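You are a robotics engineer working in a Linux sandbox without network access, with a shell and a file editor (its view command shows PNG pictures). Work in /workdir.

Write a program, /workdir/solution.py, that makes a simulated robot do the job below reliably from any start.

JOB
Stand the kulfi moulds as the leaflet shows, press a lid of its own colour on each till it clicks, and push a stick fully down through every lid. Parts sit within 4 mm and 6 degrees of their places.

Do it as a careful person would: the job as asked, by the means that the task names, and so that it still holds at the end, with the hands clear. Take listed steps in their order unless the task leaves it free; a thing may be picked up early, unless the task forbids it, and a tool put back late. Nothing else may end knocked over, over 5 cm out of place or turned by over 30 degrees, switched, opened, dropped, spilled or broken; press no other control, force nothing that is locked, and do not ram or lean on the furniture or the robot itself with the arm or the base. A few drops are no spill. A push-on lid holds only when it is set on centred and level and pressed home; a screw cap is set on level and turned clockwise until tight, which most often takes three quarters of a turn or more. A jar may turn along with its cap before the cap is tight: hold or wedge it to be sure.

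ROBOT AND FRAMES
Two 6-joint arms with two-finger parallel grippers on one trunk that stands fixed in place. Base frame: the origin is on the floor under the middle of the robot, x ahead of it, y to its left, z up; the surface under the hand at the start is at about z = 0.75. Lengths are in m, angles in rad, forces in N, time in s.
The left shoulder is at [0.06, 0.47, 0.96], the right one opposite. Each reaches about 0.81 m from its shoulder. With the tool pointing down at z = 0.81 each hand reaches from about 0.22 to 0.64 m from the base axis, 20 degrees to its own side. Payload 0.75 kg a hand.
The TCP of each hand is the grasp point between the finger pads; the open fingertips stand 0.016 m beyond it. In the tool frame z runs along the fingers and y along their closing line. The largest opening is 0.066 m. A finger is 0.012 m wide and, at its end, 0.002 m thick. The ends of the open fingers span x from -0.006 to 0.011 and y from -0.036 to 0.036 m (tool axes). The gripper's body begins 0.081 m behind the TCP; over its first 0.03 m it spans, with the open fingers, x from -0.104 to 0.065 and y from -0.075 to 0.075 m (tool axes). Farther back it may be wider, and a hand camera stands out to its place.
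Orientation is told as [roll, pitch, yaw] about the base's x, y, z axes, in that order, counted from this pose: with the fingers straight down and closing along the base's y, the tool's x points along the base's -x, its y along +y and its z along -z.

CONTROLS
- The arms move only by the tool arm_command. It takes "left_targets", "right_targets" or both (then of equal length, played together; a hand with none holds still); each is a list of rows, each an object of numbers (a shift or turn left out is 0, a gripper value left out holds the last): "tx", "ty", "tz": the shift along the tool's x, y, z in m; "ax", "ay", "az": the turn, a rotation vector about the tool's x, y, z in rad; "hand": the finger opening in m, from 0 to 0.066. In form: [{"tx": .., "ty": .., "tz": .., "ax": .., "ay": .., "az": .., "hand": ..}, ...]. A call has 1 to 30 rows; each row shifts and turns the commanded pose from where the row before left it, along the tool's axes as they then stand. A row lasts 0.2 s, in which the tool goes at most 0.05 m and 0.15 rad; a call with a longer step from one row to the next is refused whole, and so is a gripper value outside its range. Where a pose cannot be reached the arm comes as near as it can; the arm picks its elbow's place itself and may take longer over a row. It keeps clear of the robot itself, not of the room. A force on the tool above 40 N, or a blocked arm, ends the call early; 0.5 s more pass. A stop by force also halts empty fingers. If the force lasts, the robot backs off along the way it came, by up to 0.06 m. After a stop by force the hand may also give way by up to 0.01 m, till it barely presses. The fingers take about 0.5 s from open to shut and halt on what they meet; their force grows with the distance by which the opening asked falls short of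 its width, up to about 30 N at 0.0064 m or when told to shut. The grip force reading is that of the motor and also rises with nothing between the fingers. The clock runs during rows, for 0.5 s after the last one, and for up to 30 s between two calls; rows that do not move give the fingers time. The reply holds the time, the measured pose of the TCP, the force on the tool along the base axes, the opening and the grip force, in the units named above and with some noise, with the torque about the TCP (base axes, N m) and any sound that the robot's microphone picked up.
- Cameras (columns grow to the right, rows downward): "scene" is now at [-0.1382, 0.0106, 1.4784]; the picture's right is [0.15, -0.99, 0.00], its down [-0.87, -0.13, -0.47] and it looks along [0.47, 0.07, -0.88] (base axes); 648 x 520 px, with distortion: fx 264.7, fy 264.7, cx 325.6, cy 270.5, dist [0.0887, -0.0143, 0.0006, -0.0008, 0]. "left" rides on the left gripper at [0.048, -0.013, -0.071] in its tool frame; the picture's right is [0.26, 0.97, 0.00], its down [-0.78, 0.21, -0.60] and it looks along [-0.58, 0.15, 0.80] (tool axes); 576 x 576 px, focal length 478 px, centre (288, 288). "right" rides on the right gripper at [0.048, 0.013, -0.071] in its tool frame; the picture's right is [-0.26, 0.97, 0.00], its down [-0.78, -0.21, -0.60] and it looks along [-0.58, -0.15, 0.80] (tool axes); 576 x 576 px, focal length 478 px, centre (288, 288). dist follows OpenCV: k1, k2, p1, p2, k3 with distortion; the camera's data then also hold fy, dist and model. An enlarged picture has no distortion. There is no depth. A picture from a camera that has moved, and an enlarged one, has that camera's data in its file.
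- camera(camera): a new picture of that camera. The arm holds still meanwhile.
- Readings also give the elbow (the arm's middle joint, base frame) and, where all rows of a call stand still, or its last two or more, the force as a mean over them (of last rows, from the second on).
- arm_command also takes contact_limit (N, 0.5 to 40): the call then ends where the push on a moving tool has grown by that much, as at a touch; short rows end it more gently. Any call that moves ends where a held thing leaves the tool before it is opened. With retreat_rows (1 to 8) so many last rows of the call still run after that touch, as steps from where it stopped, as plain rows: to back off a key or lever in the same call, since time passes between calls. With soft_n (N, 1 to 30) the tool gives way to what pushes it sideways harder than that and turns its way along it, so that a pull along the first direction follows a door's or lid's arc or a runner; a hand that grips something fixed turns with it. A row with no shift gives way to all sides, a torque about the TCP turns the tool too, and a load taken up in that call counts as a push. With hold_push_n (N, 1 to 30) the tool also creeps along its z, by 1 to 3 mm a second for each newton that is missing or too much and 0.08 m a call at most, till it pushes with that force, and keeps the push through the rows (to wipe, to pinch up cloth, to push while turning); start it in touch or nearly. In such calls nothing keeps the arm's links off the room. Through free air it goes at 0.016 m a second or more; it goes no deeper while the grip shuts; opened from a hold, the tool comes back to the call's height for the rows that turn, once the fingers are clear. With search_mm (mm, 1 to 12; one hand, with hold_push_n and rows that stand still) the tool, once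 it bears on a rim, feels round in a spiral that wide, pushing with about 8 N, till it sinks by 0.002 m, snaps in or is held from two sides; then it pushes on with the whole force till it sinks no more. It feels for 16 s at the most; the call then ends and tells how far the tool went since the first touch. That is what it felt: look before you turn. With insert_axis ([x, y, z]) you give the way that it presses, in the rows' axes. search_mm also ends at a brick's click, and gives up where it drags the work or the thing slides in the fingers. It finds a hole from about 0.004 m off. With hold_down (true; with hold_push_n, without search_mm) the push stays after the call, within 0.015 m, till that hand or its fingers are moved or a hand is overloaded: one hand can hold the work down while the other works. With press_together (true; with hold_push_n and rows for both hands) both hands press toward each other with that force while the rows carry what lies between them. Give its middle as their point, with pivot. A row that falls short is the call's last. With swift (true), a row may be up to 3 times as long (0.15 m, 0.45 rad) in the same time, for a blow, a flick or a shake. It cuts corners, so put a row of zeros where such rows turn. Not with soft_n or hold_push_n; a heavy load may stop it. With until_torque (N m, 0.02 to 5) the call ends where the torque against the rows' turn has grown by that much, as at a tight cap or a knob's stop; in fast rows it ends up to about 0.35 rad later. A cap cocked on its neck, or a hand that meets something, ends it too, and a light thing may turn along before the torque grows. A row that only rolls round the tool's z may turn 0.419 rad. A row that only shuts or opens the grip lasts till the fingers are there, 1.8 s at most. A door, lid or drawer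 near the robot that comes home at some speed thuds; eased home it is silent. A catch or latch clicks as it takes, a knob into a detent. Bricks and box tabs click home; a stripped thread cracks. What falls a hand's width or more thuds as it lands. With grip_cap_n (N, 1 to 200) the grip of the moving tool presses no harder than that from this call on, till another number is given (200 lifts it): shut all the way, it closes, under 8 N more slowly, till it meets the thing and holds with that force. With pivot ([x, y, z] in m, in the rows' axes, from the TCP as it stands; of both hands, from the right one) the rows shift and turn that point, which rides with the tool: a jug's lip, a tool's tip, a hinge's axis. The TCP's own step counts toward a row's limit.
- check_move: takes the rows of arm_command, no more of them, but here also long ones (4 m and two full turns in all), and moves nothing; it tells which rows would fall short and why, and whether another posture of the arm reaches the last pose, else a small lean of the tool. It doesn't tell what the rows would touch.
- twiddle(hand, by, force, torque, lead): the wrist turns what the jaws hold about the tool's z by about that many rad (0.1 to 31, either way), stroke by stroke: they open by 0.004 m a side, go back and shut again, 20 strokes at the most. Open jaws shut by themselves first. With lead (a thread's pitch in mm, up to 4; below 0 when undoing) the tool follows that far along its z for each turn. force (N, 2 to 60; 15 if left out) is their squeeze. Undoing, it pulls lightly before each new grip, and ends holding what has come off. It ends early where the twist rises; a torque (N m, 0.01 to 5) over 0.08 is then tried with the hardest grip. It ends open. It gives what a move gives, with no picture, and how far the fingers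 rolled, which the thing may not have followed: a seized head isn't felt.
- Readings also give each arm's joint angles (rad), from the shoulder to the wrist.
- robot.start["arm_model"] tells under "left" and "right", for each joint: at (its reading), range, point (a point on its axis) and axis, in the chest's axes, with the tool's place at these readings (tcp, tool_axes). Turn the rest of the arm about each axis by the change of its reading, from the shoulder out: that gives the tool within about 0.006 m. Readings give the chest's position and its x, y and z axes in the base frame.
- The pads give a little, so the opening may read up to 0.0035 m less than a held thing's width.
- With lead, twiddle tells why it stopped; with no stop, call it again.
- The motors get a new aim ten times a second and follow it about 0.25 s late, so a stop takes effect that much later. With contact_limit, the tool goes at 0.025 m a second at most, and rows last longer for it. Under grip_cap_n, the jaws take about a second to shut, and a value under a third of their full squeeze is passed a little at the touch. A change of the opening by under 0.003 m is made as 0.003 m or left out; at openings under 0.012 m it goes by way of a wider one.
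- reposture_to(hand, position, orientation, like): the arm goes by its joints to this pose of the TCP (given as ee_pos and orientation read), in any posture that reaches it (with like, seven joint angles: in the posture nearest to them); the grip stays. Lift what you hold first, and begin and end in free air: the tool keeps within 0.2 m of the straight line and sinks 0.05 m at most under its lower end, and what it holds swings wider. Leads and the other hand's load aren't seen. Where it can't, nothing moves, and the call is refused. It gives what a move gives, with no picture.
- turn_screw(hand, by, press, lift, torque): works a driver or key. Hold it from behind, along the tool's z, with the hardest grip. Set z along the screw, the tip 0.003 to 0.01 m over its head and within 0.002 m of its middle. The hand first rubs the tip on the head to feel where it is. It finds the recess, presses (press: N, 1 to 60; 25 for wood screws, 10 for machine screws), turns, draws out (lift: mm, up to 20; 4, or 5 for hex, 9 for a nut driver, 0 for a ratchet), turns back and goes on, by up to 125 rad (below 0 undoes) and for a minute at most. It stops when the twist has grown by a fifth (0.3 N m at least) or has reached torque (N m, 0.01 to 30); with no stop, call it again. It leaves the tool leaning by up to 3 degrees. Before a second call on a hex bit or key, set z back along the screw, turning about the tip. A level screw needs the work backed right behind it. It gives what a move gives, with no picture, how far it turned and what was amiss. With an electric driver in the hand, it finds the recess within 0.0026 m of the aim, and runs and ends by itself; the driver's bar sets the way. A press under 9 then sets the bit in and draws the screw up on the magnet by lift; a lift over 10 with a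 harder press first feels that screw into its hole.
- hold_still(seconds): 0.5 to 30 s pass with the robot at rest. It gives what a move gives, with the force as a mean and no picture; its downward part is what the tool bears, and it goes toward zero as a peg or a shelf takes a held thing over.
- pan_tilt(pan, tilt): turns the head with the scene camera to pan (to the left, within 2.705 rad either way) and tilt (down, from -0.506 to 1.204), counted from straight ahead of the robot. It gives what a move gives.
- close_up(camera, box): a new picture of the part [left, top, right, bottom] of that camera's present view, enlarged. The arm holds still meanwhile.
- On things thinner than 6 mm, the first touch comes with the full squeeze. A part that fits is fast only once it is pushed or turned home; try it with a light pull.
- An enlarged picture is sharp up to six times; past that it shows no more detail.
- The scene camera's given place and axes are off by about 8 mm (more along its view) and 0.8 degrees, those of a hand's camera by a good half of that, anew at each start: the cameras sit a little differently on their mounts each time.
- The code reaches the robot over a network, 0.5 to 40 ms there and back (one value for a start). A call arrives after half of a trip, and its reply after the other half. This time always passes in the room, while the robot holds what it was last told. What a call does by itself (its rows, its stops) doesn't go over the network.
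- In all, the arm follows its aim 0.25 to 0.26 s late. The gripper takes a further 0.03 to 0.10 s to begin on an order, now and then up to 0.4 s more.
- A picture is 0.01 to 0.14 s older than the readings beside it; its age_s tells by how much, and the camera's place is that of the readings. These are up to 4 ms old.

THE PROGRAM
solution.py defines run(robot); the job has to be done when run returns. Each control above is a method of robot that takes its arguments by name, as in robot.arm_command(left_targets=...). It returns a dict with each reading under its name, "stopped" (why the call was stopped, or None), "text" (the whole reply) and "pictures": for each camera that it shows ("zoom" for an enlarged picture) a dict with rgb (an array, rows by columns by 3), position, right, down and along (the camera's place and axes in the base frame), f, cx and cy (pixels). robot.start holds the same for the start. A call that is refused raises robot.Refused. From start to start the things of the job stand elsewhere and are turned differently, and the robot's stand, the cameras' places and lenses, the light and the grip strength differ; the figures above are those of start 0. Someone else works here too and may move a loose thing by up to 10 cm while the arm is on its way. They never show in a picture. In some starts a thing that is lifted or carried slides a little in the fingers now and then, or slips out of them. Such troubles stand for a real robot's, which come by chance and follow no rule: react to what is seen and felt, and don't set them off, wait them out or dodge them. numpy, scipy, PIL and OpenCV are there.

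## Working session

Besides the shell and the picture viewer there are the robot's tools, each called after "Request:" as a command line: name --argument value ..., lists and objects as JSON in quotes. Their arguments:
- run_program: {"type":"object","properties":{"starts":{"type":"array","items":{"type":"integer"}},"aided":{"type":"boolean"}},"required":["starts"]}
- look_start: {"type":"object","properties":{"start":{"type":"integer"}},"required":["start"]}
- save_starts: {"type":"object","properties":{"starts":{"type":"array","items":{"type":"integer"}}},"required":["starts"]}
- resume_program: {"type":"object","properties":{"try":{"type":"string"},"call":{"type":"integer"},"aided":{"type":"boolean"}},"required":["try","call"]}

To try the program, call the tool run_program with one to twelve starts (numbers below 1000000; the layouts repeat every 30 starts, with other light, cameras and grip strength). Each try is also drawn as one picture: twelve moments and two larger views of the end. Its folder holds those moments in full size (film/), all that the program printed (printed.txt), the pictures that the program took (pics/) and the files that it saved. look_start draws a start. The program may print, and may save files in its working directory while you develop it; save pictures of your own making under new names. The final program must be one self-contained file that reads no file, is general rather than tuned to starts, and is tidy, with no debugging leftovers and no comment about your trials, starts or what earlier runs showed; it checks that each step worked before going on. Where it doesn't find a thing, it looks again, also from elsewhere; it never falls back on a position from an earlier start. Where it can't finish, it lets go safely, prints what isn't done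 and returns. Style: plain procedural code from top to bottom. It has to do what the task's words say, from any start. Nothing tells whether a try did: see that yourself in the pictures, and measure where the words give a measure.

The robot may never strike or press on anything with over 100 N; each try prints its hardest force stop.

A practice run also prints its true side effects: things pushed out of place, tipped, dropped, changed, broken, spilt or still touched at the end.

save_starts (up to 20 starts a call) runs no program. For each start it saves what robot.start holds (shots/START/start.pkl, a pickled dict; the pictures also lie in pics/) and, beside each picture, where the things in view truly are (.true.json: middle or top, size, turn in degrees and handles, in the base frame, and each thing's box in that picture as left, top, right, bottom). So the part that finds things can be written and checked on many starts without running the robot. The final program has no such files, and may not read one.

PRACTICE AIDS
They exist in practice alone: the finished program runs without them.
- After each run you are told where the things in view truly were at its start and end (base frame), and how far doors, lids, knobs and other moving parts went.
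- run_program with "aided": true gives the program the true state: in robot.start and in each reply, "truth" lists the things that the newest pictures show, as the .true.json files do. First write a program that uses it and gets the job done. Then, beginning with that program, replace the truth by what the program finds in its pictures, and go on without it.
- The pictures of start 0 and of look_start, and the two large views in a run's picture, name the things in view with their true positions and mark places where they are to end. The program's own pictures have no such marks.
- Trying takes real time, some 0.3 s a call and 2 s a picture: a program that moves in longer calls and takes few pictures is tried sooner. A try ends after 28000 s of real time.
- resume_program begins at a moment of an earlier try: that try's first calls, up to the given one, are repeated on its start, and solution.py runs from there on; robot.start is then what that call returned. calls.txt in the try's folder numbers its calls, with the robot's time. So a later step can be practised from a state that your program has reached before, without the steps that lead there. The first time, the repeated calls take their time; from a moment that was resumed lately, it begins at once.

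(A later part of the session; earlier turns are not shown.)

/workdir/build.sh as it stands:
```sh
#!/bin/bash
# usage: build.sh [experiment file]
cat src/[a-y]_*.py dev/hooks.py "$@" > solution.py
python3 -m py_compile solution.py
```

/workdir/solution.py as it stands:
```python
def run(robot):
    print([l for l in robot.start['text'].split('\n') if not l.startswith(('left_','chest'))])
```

```bash
cd /workdir && ./build.sh && wc -l src/*.py dev/hooks.py solution.py && cat src/a_head.py src/b_parts.py src/c_vis.py
```

```text
    38 src/a_head.py
   105 src/b_parts.py
   166 src/c_vis.py
   191 src/d_arm.py
   108 src/e_room.py
   169 src/f_look.py
   195 src/f_survey.py
    63 src/g_plan.py
   212 src/h_act.py
   138 src/i_job.py
    49 dev/hooks.py
  1434 solution.py
  2868 total
import cv2
import numpy as np
from scipy.spatial.transform import Rotation

MM = 0.001
DEG = np.pi / 180
UP = np.array([0.0, 0.0, 1.0])


# ---------------------------------------------------------------- frames

def frame(position=(0, 0, 0), axes=np.eye(3)):
    T = np.eye(4)
    T[:3, :3], T[:3, 3] = axes, position
    return T


def turn(vector):
    return cv2.Rodrigues(np.array(vector, float))[0]


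def apply(T, points):
    return np.asarray(points) @ T[:3, :3].T + T[:3, 3]


def twist(x, pivot):
    """The rigid motion with shift x[:3] and rotation vector x[3:] about pivot."""
    R = turn(x[3:])
    return frame(pivot + x[:3] - R @ pivot, R)


def twist_of(T, pivot):
    return np.r_[apply(T, pivot) - pivot, Rotation.from_matrix(T[:3, :3]).as_rotvec()]


def spread(*sigmas):
    return np.diag(np.square(sigmas))


# ---------------------------------------------------------------- the parts
# A part is a dict with its kind and its pose; the origin lies under its middle and z points up.

BOARD = 0.759       # datum for all heights; the head's camera and both arms are corrected to it
# Round parts: walls as (z0, r0, z1, r1); rings on a wall, on a top face and where the colour shows as (z, r).
ROUND = {
    "mould": {"height": 0.100, "radius": 0.023, "paint": [(0.077, 0.022), (0.070, 0.021)],
              "walls": [(0.001, 0.0111, 0.085, 0.023), (0.085, 0.023, 0.099, 0.023)],
              "wall rings": [(0.0833, 0.0228), (0.0634, 0.0201), (0.0, 0.011)], "top rings": [(0.100, 0.0224)]},
    "lid": {"height": 0.014, "radius": 0.0263, "paint": [(0.007, 0.0263), (0.014, 0.021), (0.017, 0.0081)],
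            "walls": [(0.001, 0.0263, 0.013, 0.0263)],
            "wall rings": [(0.0, 0.0263)], "top rings": [(0.014, 0.0263), (0.020, 0.0081), (0.020, 0.0055)]},
    "stick": {"height": 0.135, "radius": 0.00275,
              "walls": [(0.003, 0.00275, 0.132, 0.00275)],
              "wall rings": [(0.0003, 0.0018)] * 3, "top rings": [(0.135, 0.0016)]},
}
# Boxes: half length, half width and height.
BOXES = {"rack": (0.082, 0.125, 0.060), "mould block": (0.075, 0.115, 0.045), "stick block": (0.030, 0.120, 0.041),
         "leaflet": (0.072, 0.2105, 0.264)}
# The rack's holes and the leaflet's discs, in the order of the leaflet's steps: left to right, far before near.
HOLES = np.array([[x, y, 0] for y in (0.078, 0, -0.078) for x in (0.039, -0.039)])
DISCS = np.array([[x, y, 0] for y in (-0.1228, -0.1514, -0.1800) for x in (0.0787, 0.0501)])
CARD = frame((-0.072, 0, 0), turn([0, -60.6 * DEG, 0]))
# What the blocks hold at first, and where.
SOCKETS = {"mould block": ("mould", [[x, y, 0] for x in (-0.04, 0.04) for y in (-0.075, 0, 0.075)]),
           "stick block": ("stick", [[0, y, 0.006] for y in np.linspace(0.1, -0.1, 6)])}
# How high each part's foot stands above the board when it is home, and the height of the lid's boss.
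HOME = {"mould": 0.003, "lid": 0.091, "stick": 0.023}
BOSS = 0.020


def part_height(part):
    return BOXES[part["kind"]][2] if part["kind"] in BOXES else ROUND[part["kind"]]["height"]


def arc(centre, radius, middle=0.0, half=np.pi, bright=0):
    """Edge points on a level circle; a row holds the point, the tangent and whether it is a thin bright line."""
    count = max(2, int(half * np.sqrt(radius) * 100))
    a = middle + half * ((np.arange(count) + 0.5) * 2 / count - 1)
    zero = np.zeros(count)
    return np.c_[centre + radius * np.c_[np.cos(a), np.sin(a), zero], -np.sin(a), np.cos(a), zero, zero + bright]


def line(start, end, step=0.003):
    start, way = np.array(start), np.subtract(end, start)
    count = max(2, int(np.linalg.norm(way) / step))
    share = (np.arange(count)[:, None] + 0.5) / count
    return np.c_[start + share * way, np.tile(way / np.linalg.norm(way), (count, 1)), np.zeros(count)]


def shifted(edges, T):
    return np.c_[apply(T, edges[:, :3]), edges[:, 3:6] @ T[:3, :3].T, edges[:, 6:]]


def box_edges(kind):
    length, width, top = BOXES[kind]
    if kind == "leaflet":
        corners = np.array([[0.3, width, 0], [0, width, 0], [0, -width, 0], [0.3, -width, 0]])
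        edges = [line(corners[k - 1], corners[k], 0.01) for k in range(4)] + [arc(disc, 0.0096)[::2] for disc in DISCS]
        return shifted(np.concatenate(edges), CARD)
    corners = np.array([[1, 1, 1], [-1, 1, 1], [-1, -1, 1], [1, -1, 1]]) * [length, width, top]
    edges = [line(corners[k - 1], corners[k], 0.007) for k in range(4)]
    if kind == "rack":
        edges += [arc(hole + UP * top, 0.0206) for hole in HOLES]
    return np.concatenate(edges)


def shape_edges(kind, eye):
    """The edges of a part in its own frame, as they show from eye."""
    if kind in BOXES:
        return box_edges(kind)
    shape, edges = ROUND[kind], []
    bearing, distance = np.arctan2(eye[1], eye[0]), np.hypot(eye[0], eye[1])
    for z0, r0, z1, r1 in shape["walls"]:
        half = np.arccos(np.clip((r0 + (r1 - r0) * (eye[2] - z0) / (z1 - z0)) / distance, -1, 1))
        for a in (bearing - half, bearing + half):
            edges.append(line([r0 * np.cos(a), r0 * np.sin(a), z0], [r1 * np.cos(a), r1 * np.sin(a), z1]))
    half = np.arccos(min(1, shape["radius"] / distance))
    edges += [arc(UP * z, r, bearing, 0.85 * half) for z, r in shape["wall rings"]]
    for z, r in shape["top rings"]:
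        if eye[2] - z > 0.1 * distance:
            edges.append(arc(UP * z, r, bright=kind == "mould"))
        elif r > 0.02:
            edges.append(arc(UP * z, shape["radius"], bearing, half))
    return np.concatenate(edges)


def hidden(points, eye, part):
    """Which points the part hides from eye."""
    card = part["kind"] == "leaflet"
    into = np.linalg.inv(part["pose"] @ CARD @ frame((0.15, 0, 0)) if card else part["pose"])
    points = apply(into, points)
    ray = apply(into, eye) - points + 1e-9
    if part["kind"] in BOXES:
        size = np.array((0.15, BOXES["leaflet"][1], 0) if card else BOXES[part["kind"]]) + MM
        shares = np.sort([(size - points) / ray, (size * [-1, -1, 0] - points) / ray], axis=0)
        return np.maximum(shares[0].max(1), 0) < np.minimum(shares[1].min(1), 1)
    shape = ROUND[part["kind"]]
    ends = np.sort(np.clip((np.array([[-MM, shape["height"] + MM]]) - points[:, 2:]) / ray[:, 2:], 0, 1), axis=1)
    share = np.clip(-(points[:, :2] * ray[:, :2]).sum(1) / (ray[:, :2] ** 2).sum(1), ends[:, 0], ends[:, 1])
    nearest = points + share[:, None] * ray
    radius = np.interp(nearest[:, 2], shape["walls"][0][0::2], shape["walls"][0][1::2])
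    return (ends[:, 1] > ends[:, 0]) & (np.hypot(nearest[:, 0], nearest[:, 1]) < radius + 1.5 * MM)


# ---------------------------------------------------------------- edges in pictures

EDGE_NOISE = 1.5    # pixels
RANDOM = np.random.default_rng(0)


def make_view(picture):
    u, _, vt = np.linalg.svd(np.array([picture["right"], picture["down"], picture["along"]], float).T)
    return {"pose": frame(picture["position"], u @ vt), "f": picture["f"],
            "centre": np.array([picture["cx"], picture["cy"]]) - 0.5,
            "image": cv2.GaussianBlur(picture["rgb"].astype(np.float32), (0, 0), 0.9),
            "mask": np.zeros(picture["rgb"].shape[:2], np.uint8)}


def project(view, points):
    d = (points - view["pose"][:3, 3]) @ view["pose"][:3, :3]
    return d[..., :2] / np.maximum(d[..., 2:], 1e-3) * view["f"] + view["centre"]


def in_picture(view, pixels, margin=3):
    rows, columns = view["image"].shape[:2]
    return ((pixels >= margin) & (pixels < [columns - 1 - margin, rows - 1 - margin])).all(-1)


def sample(image, pixels):
    return cv2.remap(image, pixels.astype(np.float32), None, cv2.INTER_LINEAR, borderMode=cv2.BORDER_REPLICATE)


def normals(view, edges):
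    pixels = project(view, edges[:, :3])
    along = project(view, edges[:, :3] + 1e-5 * edges[:, 3:6]) - pixels
    along /= np.linalg.norm(along, axis=1, keepdims=True) + 1e-12
    return pixels, along[:, ::-1] * [1, -1]


def edge_maps(view):
    """How clearly each pixel lies on an edge, for eight directions."""
    if "maps" not in view:
        gx, gy = (cv2.Sobel(view["image"], cv2.CV_32F, k, 1 - k) / 8 for k in (1, 0))
        xx, xy, yy = (gx * gx).sum(2), (gx * gy).sum(2), (gy * gy).sum(2)
        view["maps"] = []
        for angle in np.arange(8) * np.pi / 8:
            across = (xx + yy) / 2 + (xx - yy) / 2 * float(np.cos(2 * angle)) + xy * float(np.sin(2 * angle))
            clear = np.sqrt(np.maximum(across, 0)) - 1.8 * np.sqrt(np.maximum(xx + yy - across, 0))
            view["maps"].append(np.clip((clear - 1) / 6, 0, 1))
    return view["maps"]


def match_scores(view, edges, points, slack):
    """Mean edge evidence for many trial placements (points) of the same edges, within slack pixels."""
    slack = int(np.clip(round(slack), 1, 12))
    if slack not in view:
        size = np.ones((slack | 1, slack | 1), np.uint8)
        wide = [cv2.GaussianBlur(cv2.dilate(m, size), (0, 0), slack / 2) for m in edge_maps(view)]
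        view[slack] = np.array([m - 0.7 * cv2.blur(m, (6 * slack + 9,) * 2) for m in wide])
    across = normals(view, edges)[1]
    direction = np.round(np.arctan2(across[:, 1], across[:, 0]) * 8 / np.pi).astype(int) % 8
    pixels = project(view, points)
    seen = in_picture(view, pixels, 0)
    index = np.where(seen[..., None], pixels + 0.5, 0).astype(int)
    return (view[slack][direction, index[..., 1], index[..., 0]] * seen).mean(-1)


def find_edges(view, edges, reach):
    """For each model point the offset, along its normal, of the best edge within reach pixels."""
    pixels, across = normals(view, edges)
    offsets = np.arange(-reach - 0.5, reach + 0.6, 0.5)

    def profile(shift):
        line = pixels[:, None] + (offsets + shift)[..., None] * across[:, None]
        along = 1.5 * (across[:, ::-1] * [1, -1])[:, None]
        return sum(sample(view["image"], line + k * along) for k in (-1, 0, 1)) / 3

    response = np.linalg.norm(profile(0.75) - profile(-0.75), axis=2)
    if edges[:, 6].any():
        distance = np.linalg.norm(edges[:, :3] - view["pose"][:3, 3], axis=1, keepdims=True)
        flank = np.clip(view["f"] * MM / distance, 2, 7)
        bright = profile(0).min(2) - (profile(flank).min(2) + profile(-flank).min(2)) / 2
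        response = np.where(edges[:, 6:7] > 0, bright, response)
    inner = response[:, 1:-1]
    peak = (inner >= response[:, :-2]) & (inner > response[:, 2:]) & (inner > 6)
    merit = peak * np.sqrt(np.clip(inner, 0, 60)) * np.exp(-0.5 * (offsets[1:-1] / reach) ** 2)
    best, rows = merit.argmax(1) + 1, np.arange(len(edges))
    low, top, high = (response[rows, best + k] for k in (-1, 0, 1))
    offset = offsets[best] + 0.25 * np.clip((high - low) / np.maximum(2 * top - low - high, 1e-6), -1, 1)
    return offset, peak.any(1) * np.clip(top / 20, 0, 1), across


def outline_of(view, parts, others=()):
    """For fit: a function that gives the visible edges of parts that have moved as one among the others."""
    def outline(motion):
        eye = apply(np.linalg.inv(motion), view["pose"][:3, 3])
        owned = [shifted(shape_edges(part["kind"], apply(np.linalg.inv(part["pose"]), eye)), part["pose"])
                 for part in parts] + [np.zeros((0, 7))]
        owner = np.concatenate([np.full(len(edges), k) for k, edges in enumerate(owned)])
        edges = np.concatenate(owned)
        keep = np.ones(len(edges), bool)
        for k, part in enumerate(parts):
            keep &= (owner == k) | ~hidden(edges[:, :3], eye, part)
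        edges = shifted(edges[keep], motion)
        keep = in_picture(view, project(view, edges[:, :3]))
        for part in others:
            keep &= ~hidden(edges[:, :3], view["pose"][:3, 3], part)
        column, row = project(view, edges[keep, :3]).astype(int).T
        return edges[keep][view["mask"][row, column] == 0]
    return outline


def search(view, edges, pivot, prior):
    """A rough twist of the edges onto the picture's, by narrowing a cloud of guesses."""
    edges = edges[::max(1, len(edges) // 130)]
    lever = edges[:, :3] - pivot
    pixel = np.median(np.linalg.norm(edges[:, :3] - view["pose"][:3, 3], axis=1)) / view["f"]
    root, whiten = np.linalg.cholesky(prior), np.linalg.inv(prior)
    guesses, size = np.zeros((1, 6)), 1.0
    while True:
        steps = RANDOM.standard_normal((2500, 6)) @ root.T * size
        blur = np.sqrt(np.mean((steps[:50, None, :3] + np.cross(steps[:50, None, 3:], lever)) ** 2)) / pixel
        guesses = np.r_[guesses, guesses[RANDOM.integers(len(guesses), size=len(steps))] + steps]
        points = edges[:, :3] + guesses[:, None, :3] + np.cross(guesses[:, None, 3:], lever)
        score = match_scores(view, edges, points, blur / 2.5) - 0.002 * ((guesses @ whiten) * guesses).sum(1)
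        guesses = guesses[np.argsort(-score)[:30]]
        if blur < 4:
            return guesses[0]
        size *= 0.45


def fit(view, outline, pivot, prior, rough=True):
    """Lay a model on a picture. outline(motion) gives the model's visible edges after that motion.

    Returns the motion, the covariance of its twist about pivot, and the share of edge points that were found.
    """
    edges = outline(np.eye(4))
    if len(edges) < 12:
        return np.eye(4), prior, 0.0
    x = search(view, edges, pivot, prior) if rough else np.zeros(6)
    whiten = np.linalg.inv(prior)
    for reach in (7, 5, 3, 2, 2):
        edges = outline(twist(x, pivot))
        if len(edges) < 12:
            return np.eye(4), prior, 0.0
        offset, strength, across = find_edges(view, edges, reach)
        d = (edges[:, :3] - view["pose"][:3, 3]) @ view["pose"][:3, :3]
        slope = np.c_[across, -(across * d[:, :2]).sum(1) / d[:, 2]] * view["f"] / d[:, 2:] @ view["pose"][:3, :3].T
        J = np.c_[slope, np.cross(edges[:, :3] - pivot - x[:3], slope)]
        step = np.zeros(6)
        for scale in (reach, reach / 2, reach / 3, reach / 4):
            weight = strength / (1 + ((offset - J @ step) / scale) ** 2) ** 2 / EDGE_NOISE ** 2
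            covariance = np.linalg.inv(J.T @ (J * weight[:, None]) + whiten)
            step = covariance @ (J.T @ (weight * offset) - whiten @ x)
        x = x + step
    found = (strength > 0) & (np.abs(offset - J @ step) < 1.0)
    return twist(x, pivot), covariance, found.mean()


def colour_at(view, points):
    """The name of the colour at those points, or None if too few of them show one."""
    if len(points) < 5:
        return None
    hue, saturation, _ = cv2.cvtColor(sample(view["image"], project(view, points)[None]) / 255, cv2.COLOR_RGB2HSV)[0].T
    if np.mean(saturation > 0.25) < 0.3:
        return None
    hue = np.median((hue[saturation > 0.25] + 140) % 360 - 140)
    note('colour', float(hue))
    return "pink" if hue < 14 else "yellow" if hue < 64 else "green"
```

```bash
cd /workdir && cat src/d_arm.py src/e_room.py
```

```text
# ---------------------------------------------------------------- the arms

SHOULDERS = {"left": np.array([0.06, 0.47, 0.96]), "right": np.array([0.06, -0.47, 0.96])}
LINKS = (0.30587, 0.300, 0.19975)
JOINT_AXES = np.eye(3)[[2, 1, 1, 0, 1, 0]]
JOINT_ZEROS = np.array([0, -1.3752, -0.195, 0, 0, 0])
JOINT_SIGNS = {"left": np.array([-1, 1, 1, -1, 1, -1]), "right": np.ones(6)}
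STIFFNESS = np.array([43, 265, 227, 10.4, 37, 10.4])
FRICTION = np.array([4.5, 10, 8, 1.5, 2.5, 5.5]) * 1e-3
LEAST_BEND = 0.42
DOWN = np.diag([-1.0, 1.0, -1.0])
OPEN = 0.066
PAD = np.array([0.003, 0.0, 0.008])
# What is estimated for each arm, with its spread: joint offsets, a shift of the whole arm,
# a twist that varies with the posture, and the twist of a held part in the fingers.
ERRORS = np.array([0.015, 0.01, 0.015, 0.035, 0.03, 0.035] + [0.013, 0.013, 0.008] + [0.0025] * 3 + [0.015] * 3
                  + [0.0015, 0.0005, 0.0015, 0.04, 0.04, 0.03])
POSTURE, GRIP = slice(9, 15), slice(15, 21)


def kinematics(side, q):
    """The TCP's pose at joint angles q, and the Jacobian."""
    R, point, axes, points = np.eye(3), SHOULDERS[side], [], []
    for axis, angle, length in zip(JOINT_AXES, q, (0, LINKS[0], LINKS[1], 0, LINKS[2], 0)):
        axes.append(R @ axis)
        points.append(point)
        R = R @ turn(axis * angle)
        point = point + length * R[:, 0]
    return frame(point, R[:, ::-1] * [-1, 1, 1]), np.c_[np.cross(axes, point - np.array(points)), axes].T


def error_map(J):
    return np.c_[J, np.eye(6)[:, :3], np.eye(6), np.zeros((6, 6))]


def true_pose(arm, q=None):
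    pose, J = kinematics(arm["side"], arm["q"] if q is None else q)
    return twist(error_map(J) @ arm["error"], pose[:3, 3]) @ pose


def grip_of(arm):
    """The pose of the held part in the tool frame."""
    return twist(arm["error"][GRIP], PAD) @ arm["grip"]


def pose_gap(target, pose):
    return twist_of(target @ np.linalg.inv(pose), pose[:3, 3])


def solve(arm, target, guess):
    """Joint angles that bring the TCP to target. Its turn about the vertical yields to spare the forearm's roll."""
    q, weights = guess.copy(), np.array([1e4, 1e4, 1e4, 1e3, 1e3, 10, 2])
    for _ in range(12):
        pose, J = kinematics(arm["side"], q)
        gap = pose_gap(target, twist(error_map(J) @ arm["error"], pose[:3, 3]) @ pose)
        A = np.r_[J, np.eye(6)[3:4]] * weights[:, None]
        step = np.linalg.solve(A.T @ A + np.eye(6), A.T @ (np.r_[gap, guess[3] - q[3]] * weights))
        q += step / max(1, np.abs(step).max() / 0.5)
        q[2] = max(q[2], LEAST_BEND - 0.1)
        if np.abs(step).max() < 2e-4:
            break
    return q


def posture(arm, target):
    """Joint angles for target with the elbow up and the forearm rolled little; None if it is out of easy reach."""
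    wrist = target[:3, 3] - LINKS[2] * target[:3, 2] - SHOULDERS[arm["side"]]
    bend = np.arccos(np.clip((wrist @ wrist - LINKS[0] ** 2 - LINKS[1] ** 2) / (2 * LINKS[0] * LINKS[1]), -1, 1))
    if not LEAST_BEND - 0.1 < bend < 2.6:
        return None
    swing = np.arctan2(wrist[1], wrist[0])
    lift = -np.arctan2(wrist[2], np.hypot(wrist[0], wrist[1])) - bend / 2
    rest = (turn(UP * swing) @ turn([0, lift + bend, 0])).T @ (target[:3, 2::-1] * [1, 1, -1])
    sign = -np.copysign(1, rest[2, 0])
    roll = np.arctan2(sign * rest[1, 0], -sign * rest[2, 0])
    spin = np.arctan2(sign * rest[0, 1], sign * rest[0, 2])
    if abs(roll) > 1.2 or abs(spin) > 2.6:
        return None
    q = solve(arm, target, np.array([swing, lift, bend, roll, sign * np.arccos(min(1, rest[0, 0])), spin]))
    return q if q[2] > LEAST_BEND and q[1] > -3.0 and abs(q[4]) < 2.0 else None


def read_pose(reply, side):
    return frame(reply[side + "_ee_pos"], Rotation.from_euler("xyz", reply[side + "_orientation"]).as_matrix() @ DOWN)


def take_pose(arm, pose):
    """Bring the arm's joint angles in line with a pose reading."""
    near, J = kinematics(arm["side"], arm["q"])
    A = J * np.array([5, 5, 5, 1, 1, 1])[:, None]
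    arm["q"] = arm["q"] + np.linalg.solve(A.T @ A + 0.02 * np.eye(6), A.T @ (pose_gap(pose, near) * [5, 5, 5, 1, 1, 1]))


def take_reading(arm, reply):
    side = arm["side"]
    arm["q"] = np.delete(reply[side + "_joint angles"], 2) * JOINT_SIGNS[side] + JOINT_ZEROS
    take_pose(arm, read_pose(reply, side))
    arm["opening"] = reply[side + "_gripper_width"]
    arm["clicks"] += any(word in text for text in reply.get("text", "").splitlines() if text.startswith("heard")
                         for word in ("snap", "click"))


def make_arm(robot, side):
    mount = np.linalg.inv(read_pose(robot.start, side)) @ make_view(robot.start["pictures"][side])["pose"]
    arm = {"side": side, "aim": read_pose(robot.start, side), "stated mount": mount, "mount": mount,
           "holds": None, "parked": False, "clicks": 0,
           "error": np.zeros(21), "error spread": spread(*ERRORS), "lean": np.zeros(6),
           "lag": np.c_[np.zeros(6), FRICTION], "lag spread": np.array([spread(0.005, f / 4) for f in FRICTION])}
    take_reading(arm, robot.start)
    arm["seen at"] = arm["aim"]
    return arm


def learn_lag(arm, miss, distance):
    """Each joint rests at a bias plus or minus a friction band behind its aim; refine both from the miss."""
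    for j in range(6):
        h = np.array([1, arm["lean"][j]])
        P = arm["lag spread"][j] + spread(FRICTION[j] * 0.08 + 0.01 * distance, FRICTION[j] * 0.02)
        gain = P @ h / (h @ P @ h + (0.001 + FRICTION[j] * 0.15) ** 2)
        arm["lag"][j] += gain * miss[j]
        arm["lag spread"][j] = P - np.outer(gain, h @ P)
    arm["lag"][:, 1] = np.clip(arm["lag"][:, 1], FRICTION / 3, FRICTION * 1.8)


def drive(robot, arm, path, free=True, push=None, **options):
    """Send the joints along path. push gives, for each step, a downward force to be held at the TCP."""
    rows, before, start, arm["parked"] = [], arm["q"], arm["q"], False
    for k, q in enumerate(path):
        load = kinematics(arm["side"], q)[1][2] * -push[k] / STIFFNESS if push is not None else 0
        arm["lean"] = np.clip(arm["lean"] + (q - before + load) / 0.001, -1, 1)
        aim = kinematics(arm["side"], q + arm["lag"][:, 0] + arm["lag"][:, 1] * arm["lean"] + load)[0]
        step = twist_of(np.linalg.inv(arm["aim"]) @ aim, np.zeros(3))
        parts = int(max(np.linalg.norm(step[:3]) / 0.048, np.linalg.norm(step[3:]) / 0.145)) + 1
        for n in range(parts):
            shift = turn(-step[3:] * n / parts) @ step[:3] / parts
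            rows.append(dict(zip(("tx", "ty", "tz", "ax", "ay", "az"), np.r_[shift, step[3:] / parts].tolist())))
        arm["aim"], before = aim, q
    for first in range(0, len(rows), 30):
        reply = robot.arm_command(**{arm["side"] + "_targets": rows[first:first + 30]}, **options)
        take_reading(arm, reply)
        if reply["stopped"]:
            arm["aim"], arm["lean"] = read_pose(reply, arm["side"]), np.zeros(6)
            return reply
    if free:
        learn_lag(arm, np.clip(path[-1] - arm["q"], -0.015, 0.015), np.abs(arm["q"] - start).max())
    return reply


def set_fingers(robot, arm, opening):
    reply = robot.arm_command(**{arm["side"] + "_targets": [{"hand": float(opening)}, {}]})
    take_reading(arm, reply)
    return reply


def between(arm, start, end, share):
    """A pose on the way from start to end that swings about the shoulder."""
    shoulder = SHOULDERS[arm["side"]]
    bearings = [np.arctan2(*(pose[:3, 3] - shoulder)[1::-1]) for pose in (start, end)]
    a, b = (twist(np.r_[0, 0, 0, -UP * bearing], shoulder) @ pose for bearing, pose in zip(bearings, (start, end)))
    pose = twist(pose_gap(b, a) * share, a[:3, 3]) @ a
    return twist(np.r_[0, 0, 0, UP * np.interp(share, (0, 1), bearings)], shoulder) @ pose


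def leg(arm, first, last, pace):
    """Joint angles from first to last, easing in and out, with steps of about pace."""
    start, end = true_pose(arm, first), true_pose(arm, last)
    length = max(np.linalg.norm(end[:3, 3] - start[:3, 3]), 0.3 * np.abs(last - first)[3:].max())
    count = int(np.ceil(length / pace + 1.2 * min(length / pace, 2)))
    shares = (1 - np.cos(np.pi * np.arange(1, count) / max(count, 1))) / 2
    return [solve(arm, between(arm, start, end, s), first + s * (last - first)) for s in shares] + [last]


def move(robot, arm, target, pace=0.012, **options):
    return drive(robot, arm, leg(arm, arm["q"], solve(arm, target, arm["q"]), pace), **options)


def miss_at(arm, target, point):
    return apply(true_pose(arm), point) - apply(target, point)


def settle(robot, arm, target, tolerance, point=(0, 0, 0)):
    """Move till the point (tool frame) is within tolerance of where it lies at target; height counts half."""
    for _ in range(7):
        if np.linalg.norm(miss_at(arm, target, point) * [1, 1, 0.5]) < tolerance \
                and np.linalg.norm(pose_gap(target, true_pose(arm))[3:5]) < DEG:
            return True
        if move(robot, arm, target)["stopped"]:
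            return False
    return np.linalg.norm(miss_at(arm, target, point)) < 3 * tolerance


# ---------------------------------------------------------------- keeping clear of things

def finger_points(opening, side):
    """Points along the edges of one finger, in the tool frame."""
    sections = np.array([[16, -1.4, 8.7, 0, 2], [0, -6.6, 11.7, 1.5, 8.4], [-35, -20, 23, 5, 24], [-52, -28, 28, 6, 27]])
    z = np.array([16, 8, 0, -12, -24, -35, -44, -52])
    low, high, inner, outer = (np.interp(-z, -sections[:, 0], sections[:, k]) for k in range(1, 5))
    points = np.concatenate([np.c_[x, y, z] for x in (low, high) for y in (inner, outer)]) * MM
    return (points + [0, opening / 2, 0]) * [1, side, 1]


def hand_points(arm, opening):
    """Points on the outside of the hand and of what it holds, in the tool frame."""
    camera = np.copysign(13, arm["mount"][1, 3])
    body = [(x, y, z) for x, z in ((20, -73), (-18, -73), (0, -73), (31, -95), (-38, -95)) for y in np.linspace(-76, 76, 13)]
    body += [(x, camera + y, z) for x, z in ((48, -69), (63, -76), (62, -88), (45, -92)) for y in (-11, 0, 11)]
    body += [(x, y, z) for x, z in ((25, -120), (25, -150), (25, -200), (-75, -95), (-112, -100)) for y in (-25, 0, 25)]
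    return np.concatenate([finger_points(opening, 1), finger_points(opening, -1), np.array(body) * MM])


def held_points(kind, grip):
    walls = ROUND[kind]["walls"][0]
    return apply(grip, np.concatenate([arc(UP * z, np.interp(z, walls[::2], walls[1::2]))[::4, :3]
                                       for z in np.linspace(0, ROUND[kind]["height"], 4)]))


def obstacles(world, *apart):
    """Upright prisms, as rows of x, y, yaw, half length, half width, corner radius and top."""
    rows = [[0, 0, 0, 0, 0, 0, BOARD - 1]]
    for part in without(standing(world), apart):
        T = part["pose"]
        if part["kind"] in BOXES:
            length, width, height = BOXES[part["kind"]]
            rows.append([T[0, 3], T[1, 3], np.arctan2(T[1, 0], T[0, 0]), length, width, 0, T[2, 3] + height])
        else:
            shape = ROUND[part["kind"]]
            axis = T[:3, 2] * shape["top rings"][-1][0]
            middle = T[:3, 3] + axis / 2
            top = middle[2] + abs(axis[2]) / 2 + shape["radius"] * np.hypot(T[0, 2], T[1, 2])
            rows.append([*middle[:2], np.arctan2(axis[1], axis[0]), np.hypot(*axis[:2]) / 2, 0, shape["radius"], top])
    return np.array(rows)


def clearance(points, prisms):
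    x, y, yaw, length, width, radius, top = prisms.T
    dx, dy = points[:, :1] - x, points[:, 1:2] - y
    along, across = np.abs(dx * np.cos(yaw) + dy * np.sin(yaw)) - length, np.abs(dy * np.cos(yaw) - dx * np.sin(yaw)) - width
    aside = np.hypot(np.maximum(along, 0), np.maximum(across, 0)) - radius
    return np.hypot(np.maximum(aside, 0), np.maximum(points[:, 2:] - top, 0)).min()


def raised(pose, height):
    return frame(UP * height) @ pose


def within_reach(arm, pose):
    """The pose, drawn in toward the shoulder as far as the elbow needs."""
    wrist = pose[:3, 3] - LINKS[2] * pose[:3, 2] - SHOULDERS[arm["side"]]
    reach = np.sqrt(LINKS[0] ** 2 + LINKS[1] ** 2 + 2 * LINKS[0] * LINKS[1] * np.cos(LEAST_BEND + 0.08))
    excess = max(0, 1 - np.sqrt(max(reach ** 2 - wrist[2] ** 2, 0)) / np.hypot(wrist[0], wrist[1]))
    return frame(-excess * wrist * [1, 1, 0]) @ pose


def travel(robot, world, arm, goal):
    """Go to the joint angles goal: up, across at the lowest height that is clear of everything, and down."""
    points, prisms = hand_points(arm, arm["opening"]), obstacles(world)
    if arm["holds"]:
        points = np.r_[points, held_points(arm["holds"]["kind"], grip_of(arm))]
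    start, end = true_pose(arm), true_pose(arm, goal)
    margin = 0.018 + np.sqrt(arm["error spread"][8, 8])
    for height in min(start[2, 3], end[2, 3]) + np.arange(0, 0.4, 0.015):
        ends = [solve(arm, within_reach(arm, raised(pose, height - pose[2, 3])), q) if height > pose[2, 3] else q
                for pose, q in ((start, arm["q"]), (end, goal))]
        poses = [true_pose(arm, q) for q in ends]
        if all(clearance(apply(between(arm, *poses, s), points), prisms) > margin for s in np.linspace(0, 1, 25)):
            break
    path = leg(arm, arm["q"], ends[0], 0.02) + leg(arm, *ends, 0.03) + leg(arm, ends[1], goal, 0.018)
    return not drive(robot, arm, path)["stopped"]


def tool_pose(point, yaw, tilt):
    """The TCP's pose with the pads at point and the fingers leaning by tilt toward yaw."""
    R = turn(UP * yaw) @ turn([0, -tilt, 0]) @ DOWN
    return frame(point - R @ PAD, R)


def stance(arm, point, tilt, opening, rise, prisms):
    """The cost and pose of the best way to have the pads at point and to move straight up from there by rise."""
    points, best = hand_points(arm, opening), (np.inf, None)
    bearing = np.arctan2(*(point - SHOULDERS[arm["side"]])[1::-1])
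    for swivel in np.array([0, 15, -15, 30, -30, 45, -45, 60, -60, 75, -75, 90, -90, 105, -105, 120, -120]) * DEG:
        pose = tool_pose(point, bearing + swivel, tilt)
        outside = apply(pose, points)
        room = min(clearance(outside, prisms), outside[points[:, 2] < -0.06, 2].min() - BOARD)
        cost = swivel ** 2 + (max(0, 0.02 - room) / 0.005) ** 2
        if room < 0.006 or cost > best[0]:
            continue
        for height in (rise, 0):
            q = posture(arm, raised(pose, height))
            if q is None:
                cost = np.inf
                break
            cost += (max(0, 0.75 - q[2]) / 0.16) ** 2 + (max(0, 0.35 - abs(q[4])) / 0.25) ** 2 + q[3] ** 2
        if cost < best[0]:
            best = (cost, pose)
    return best
```

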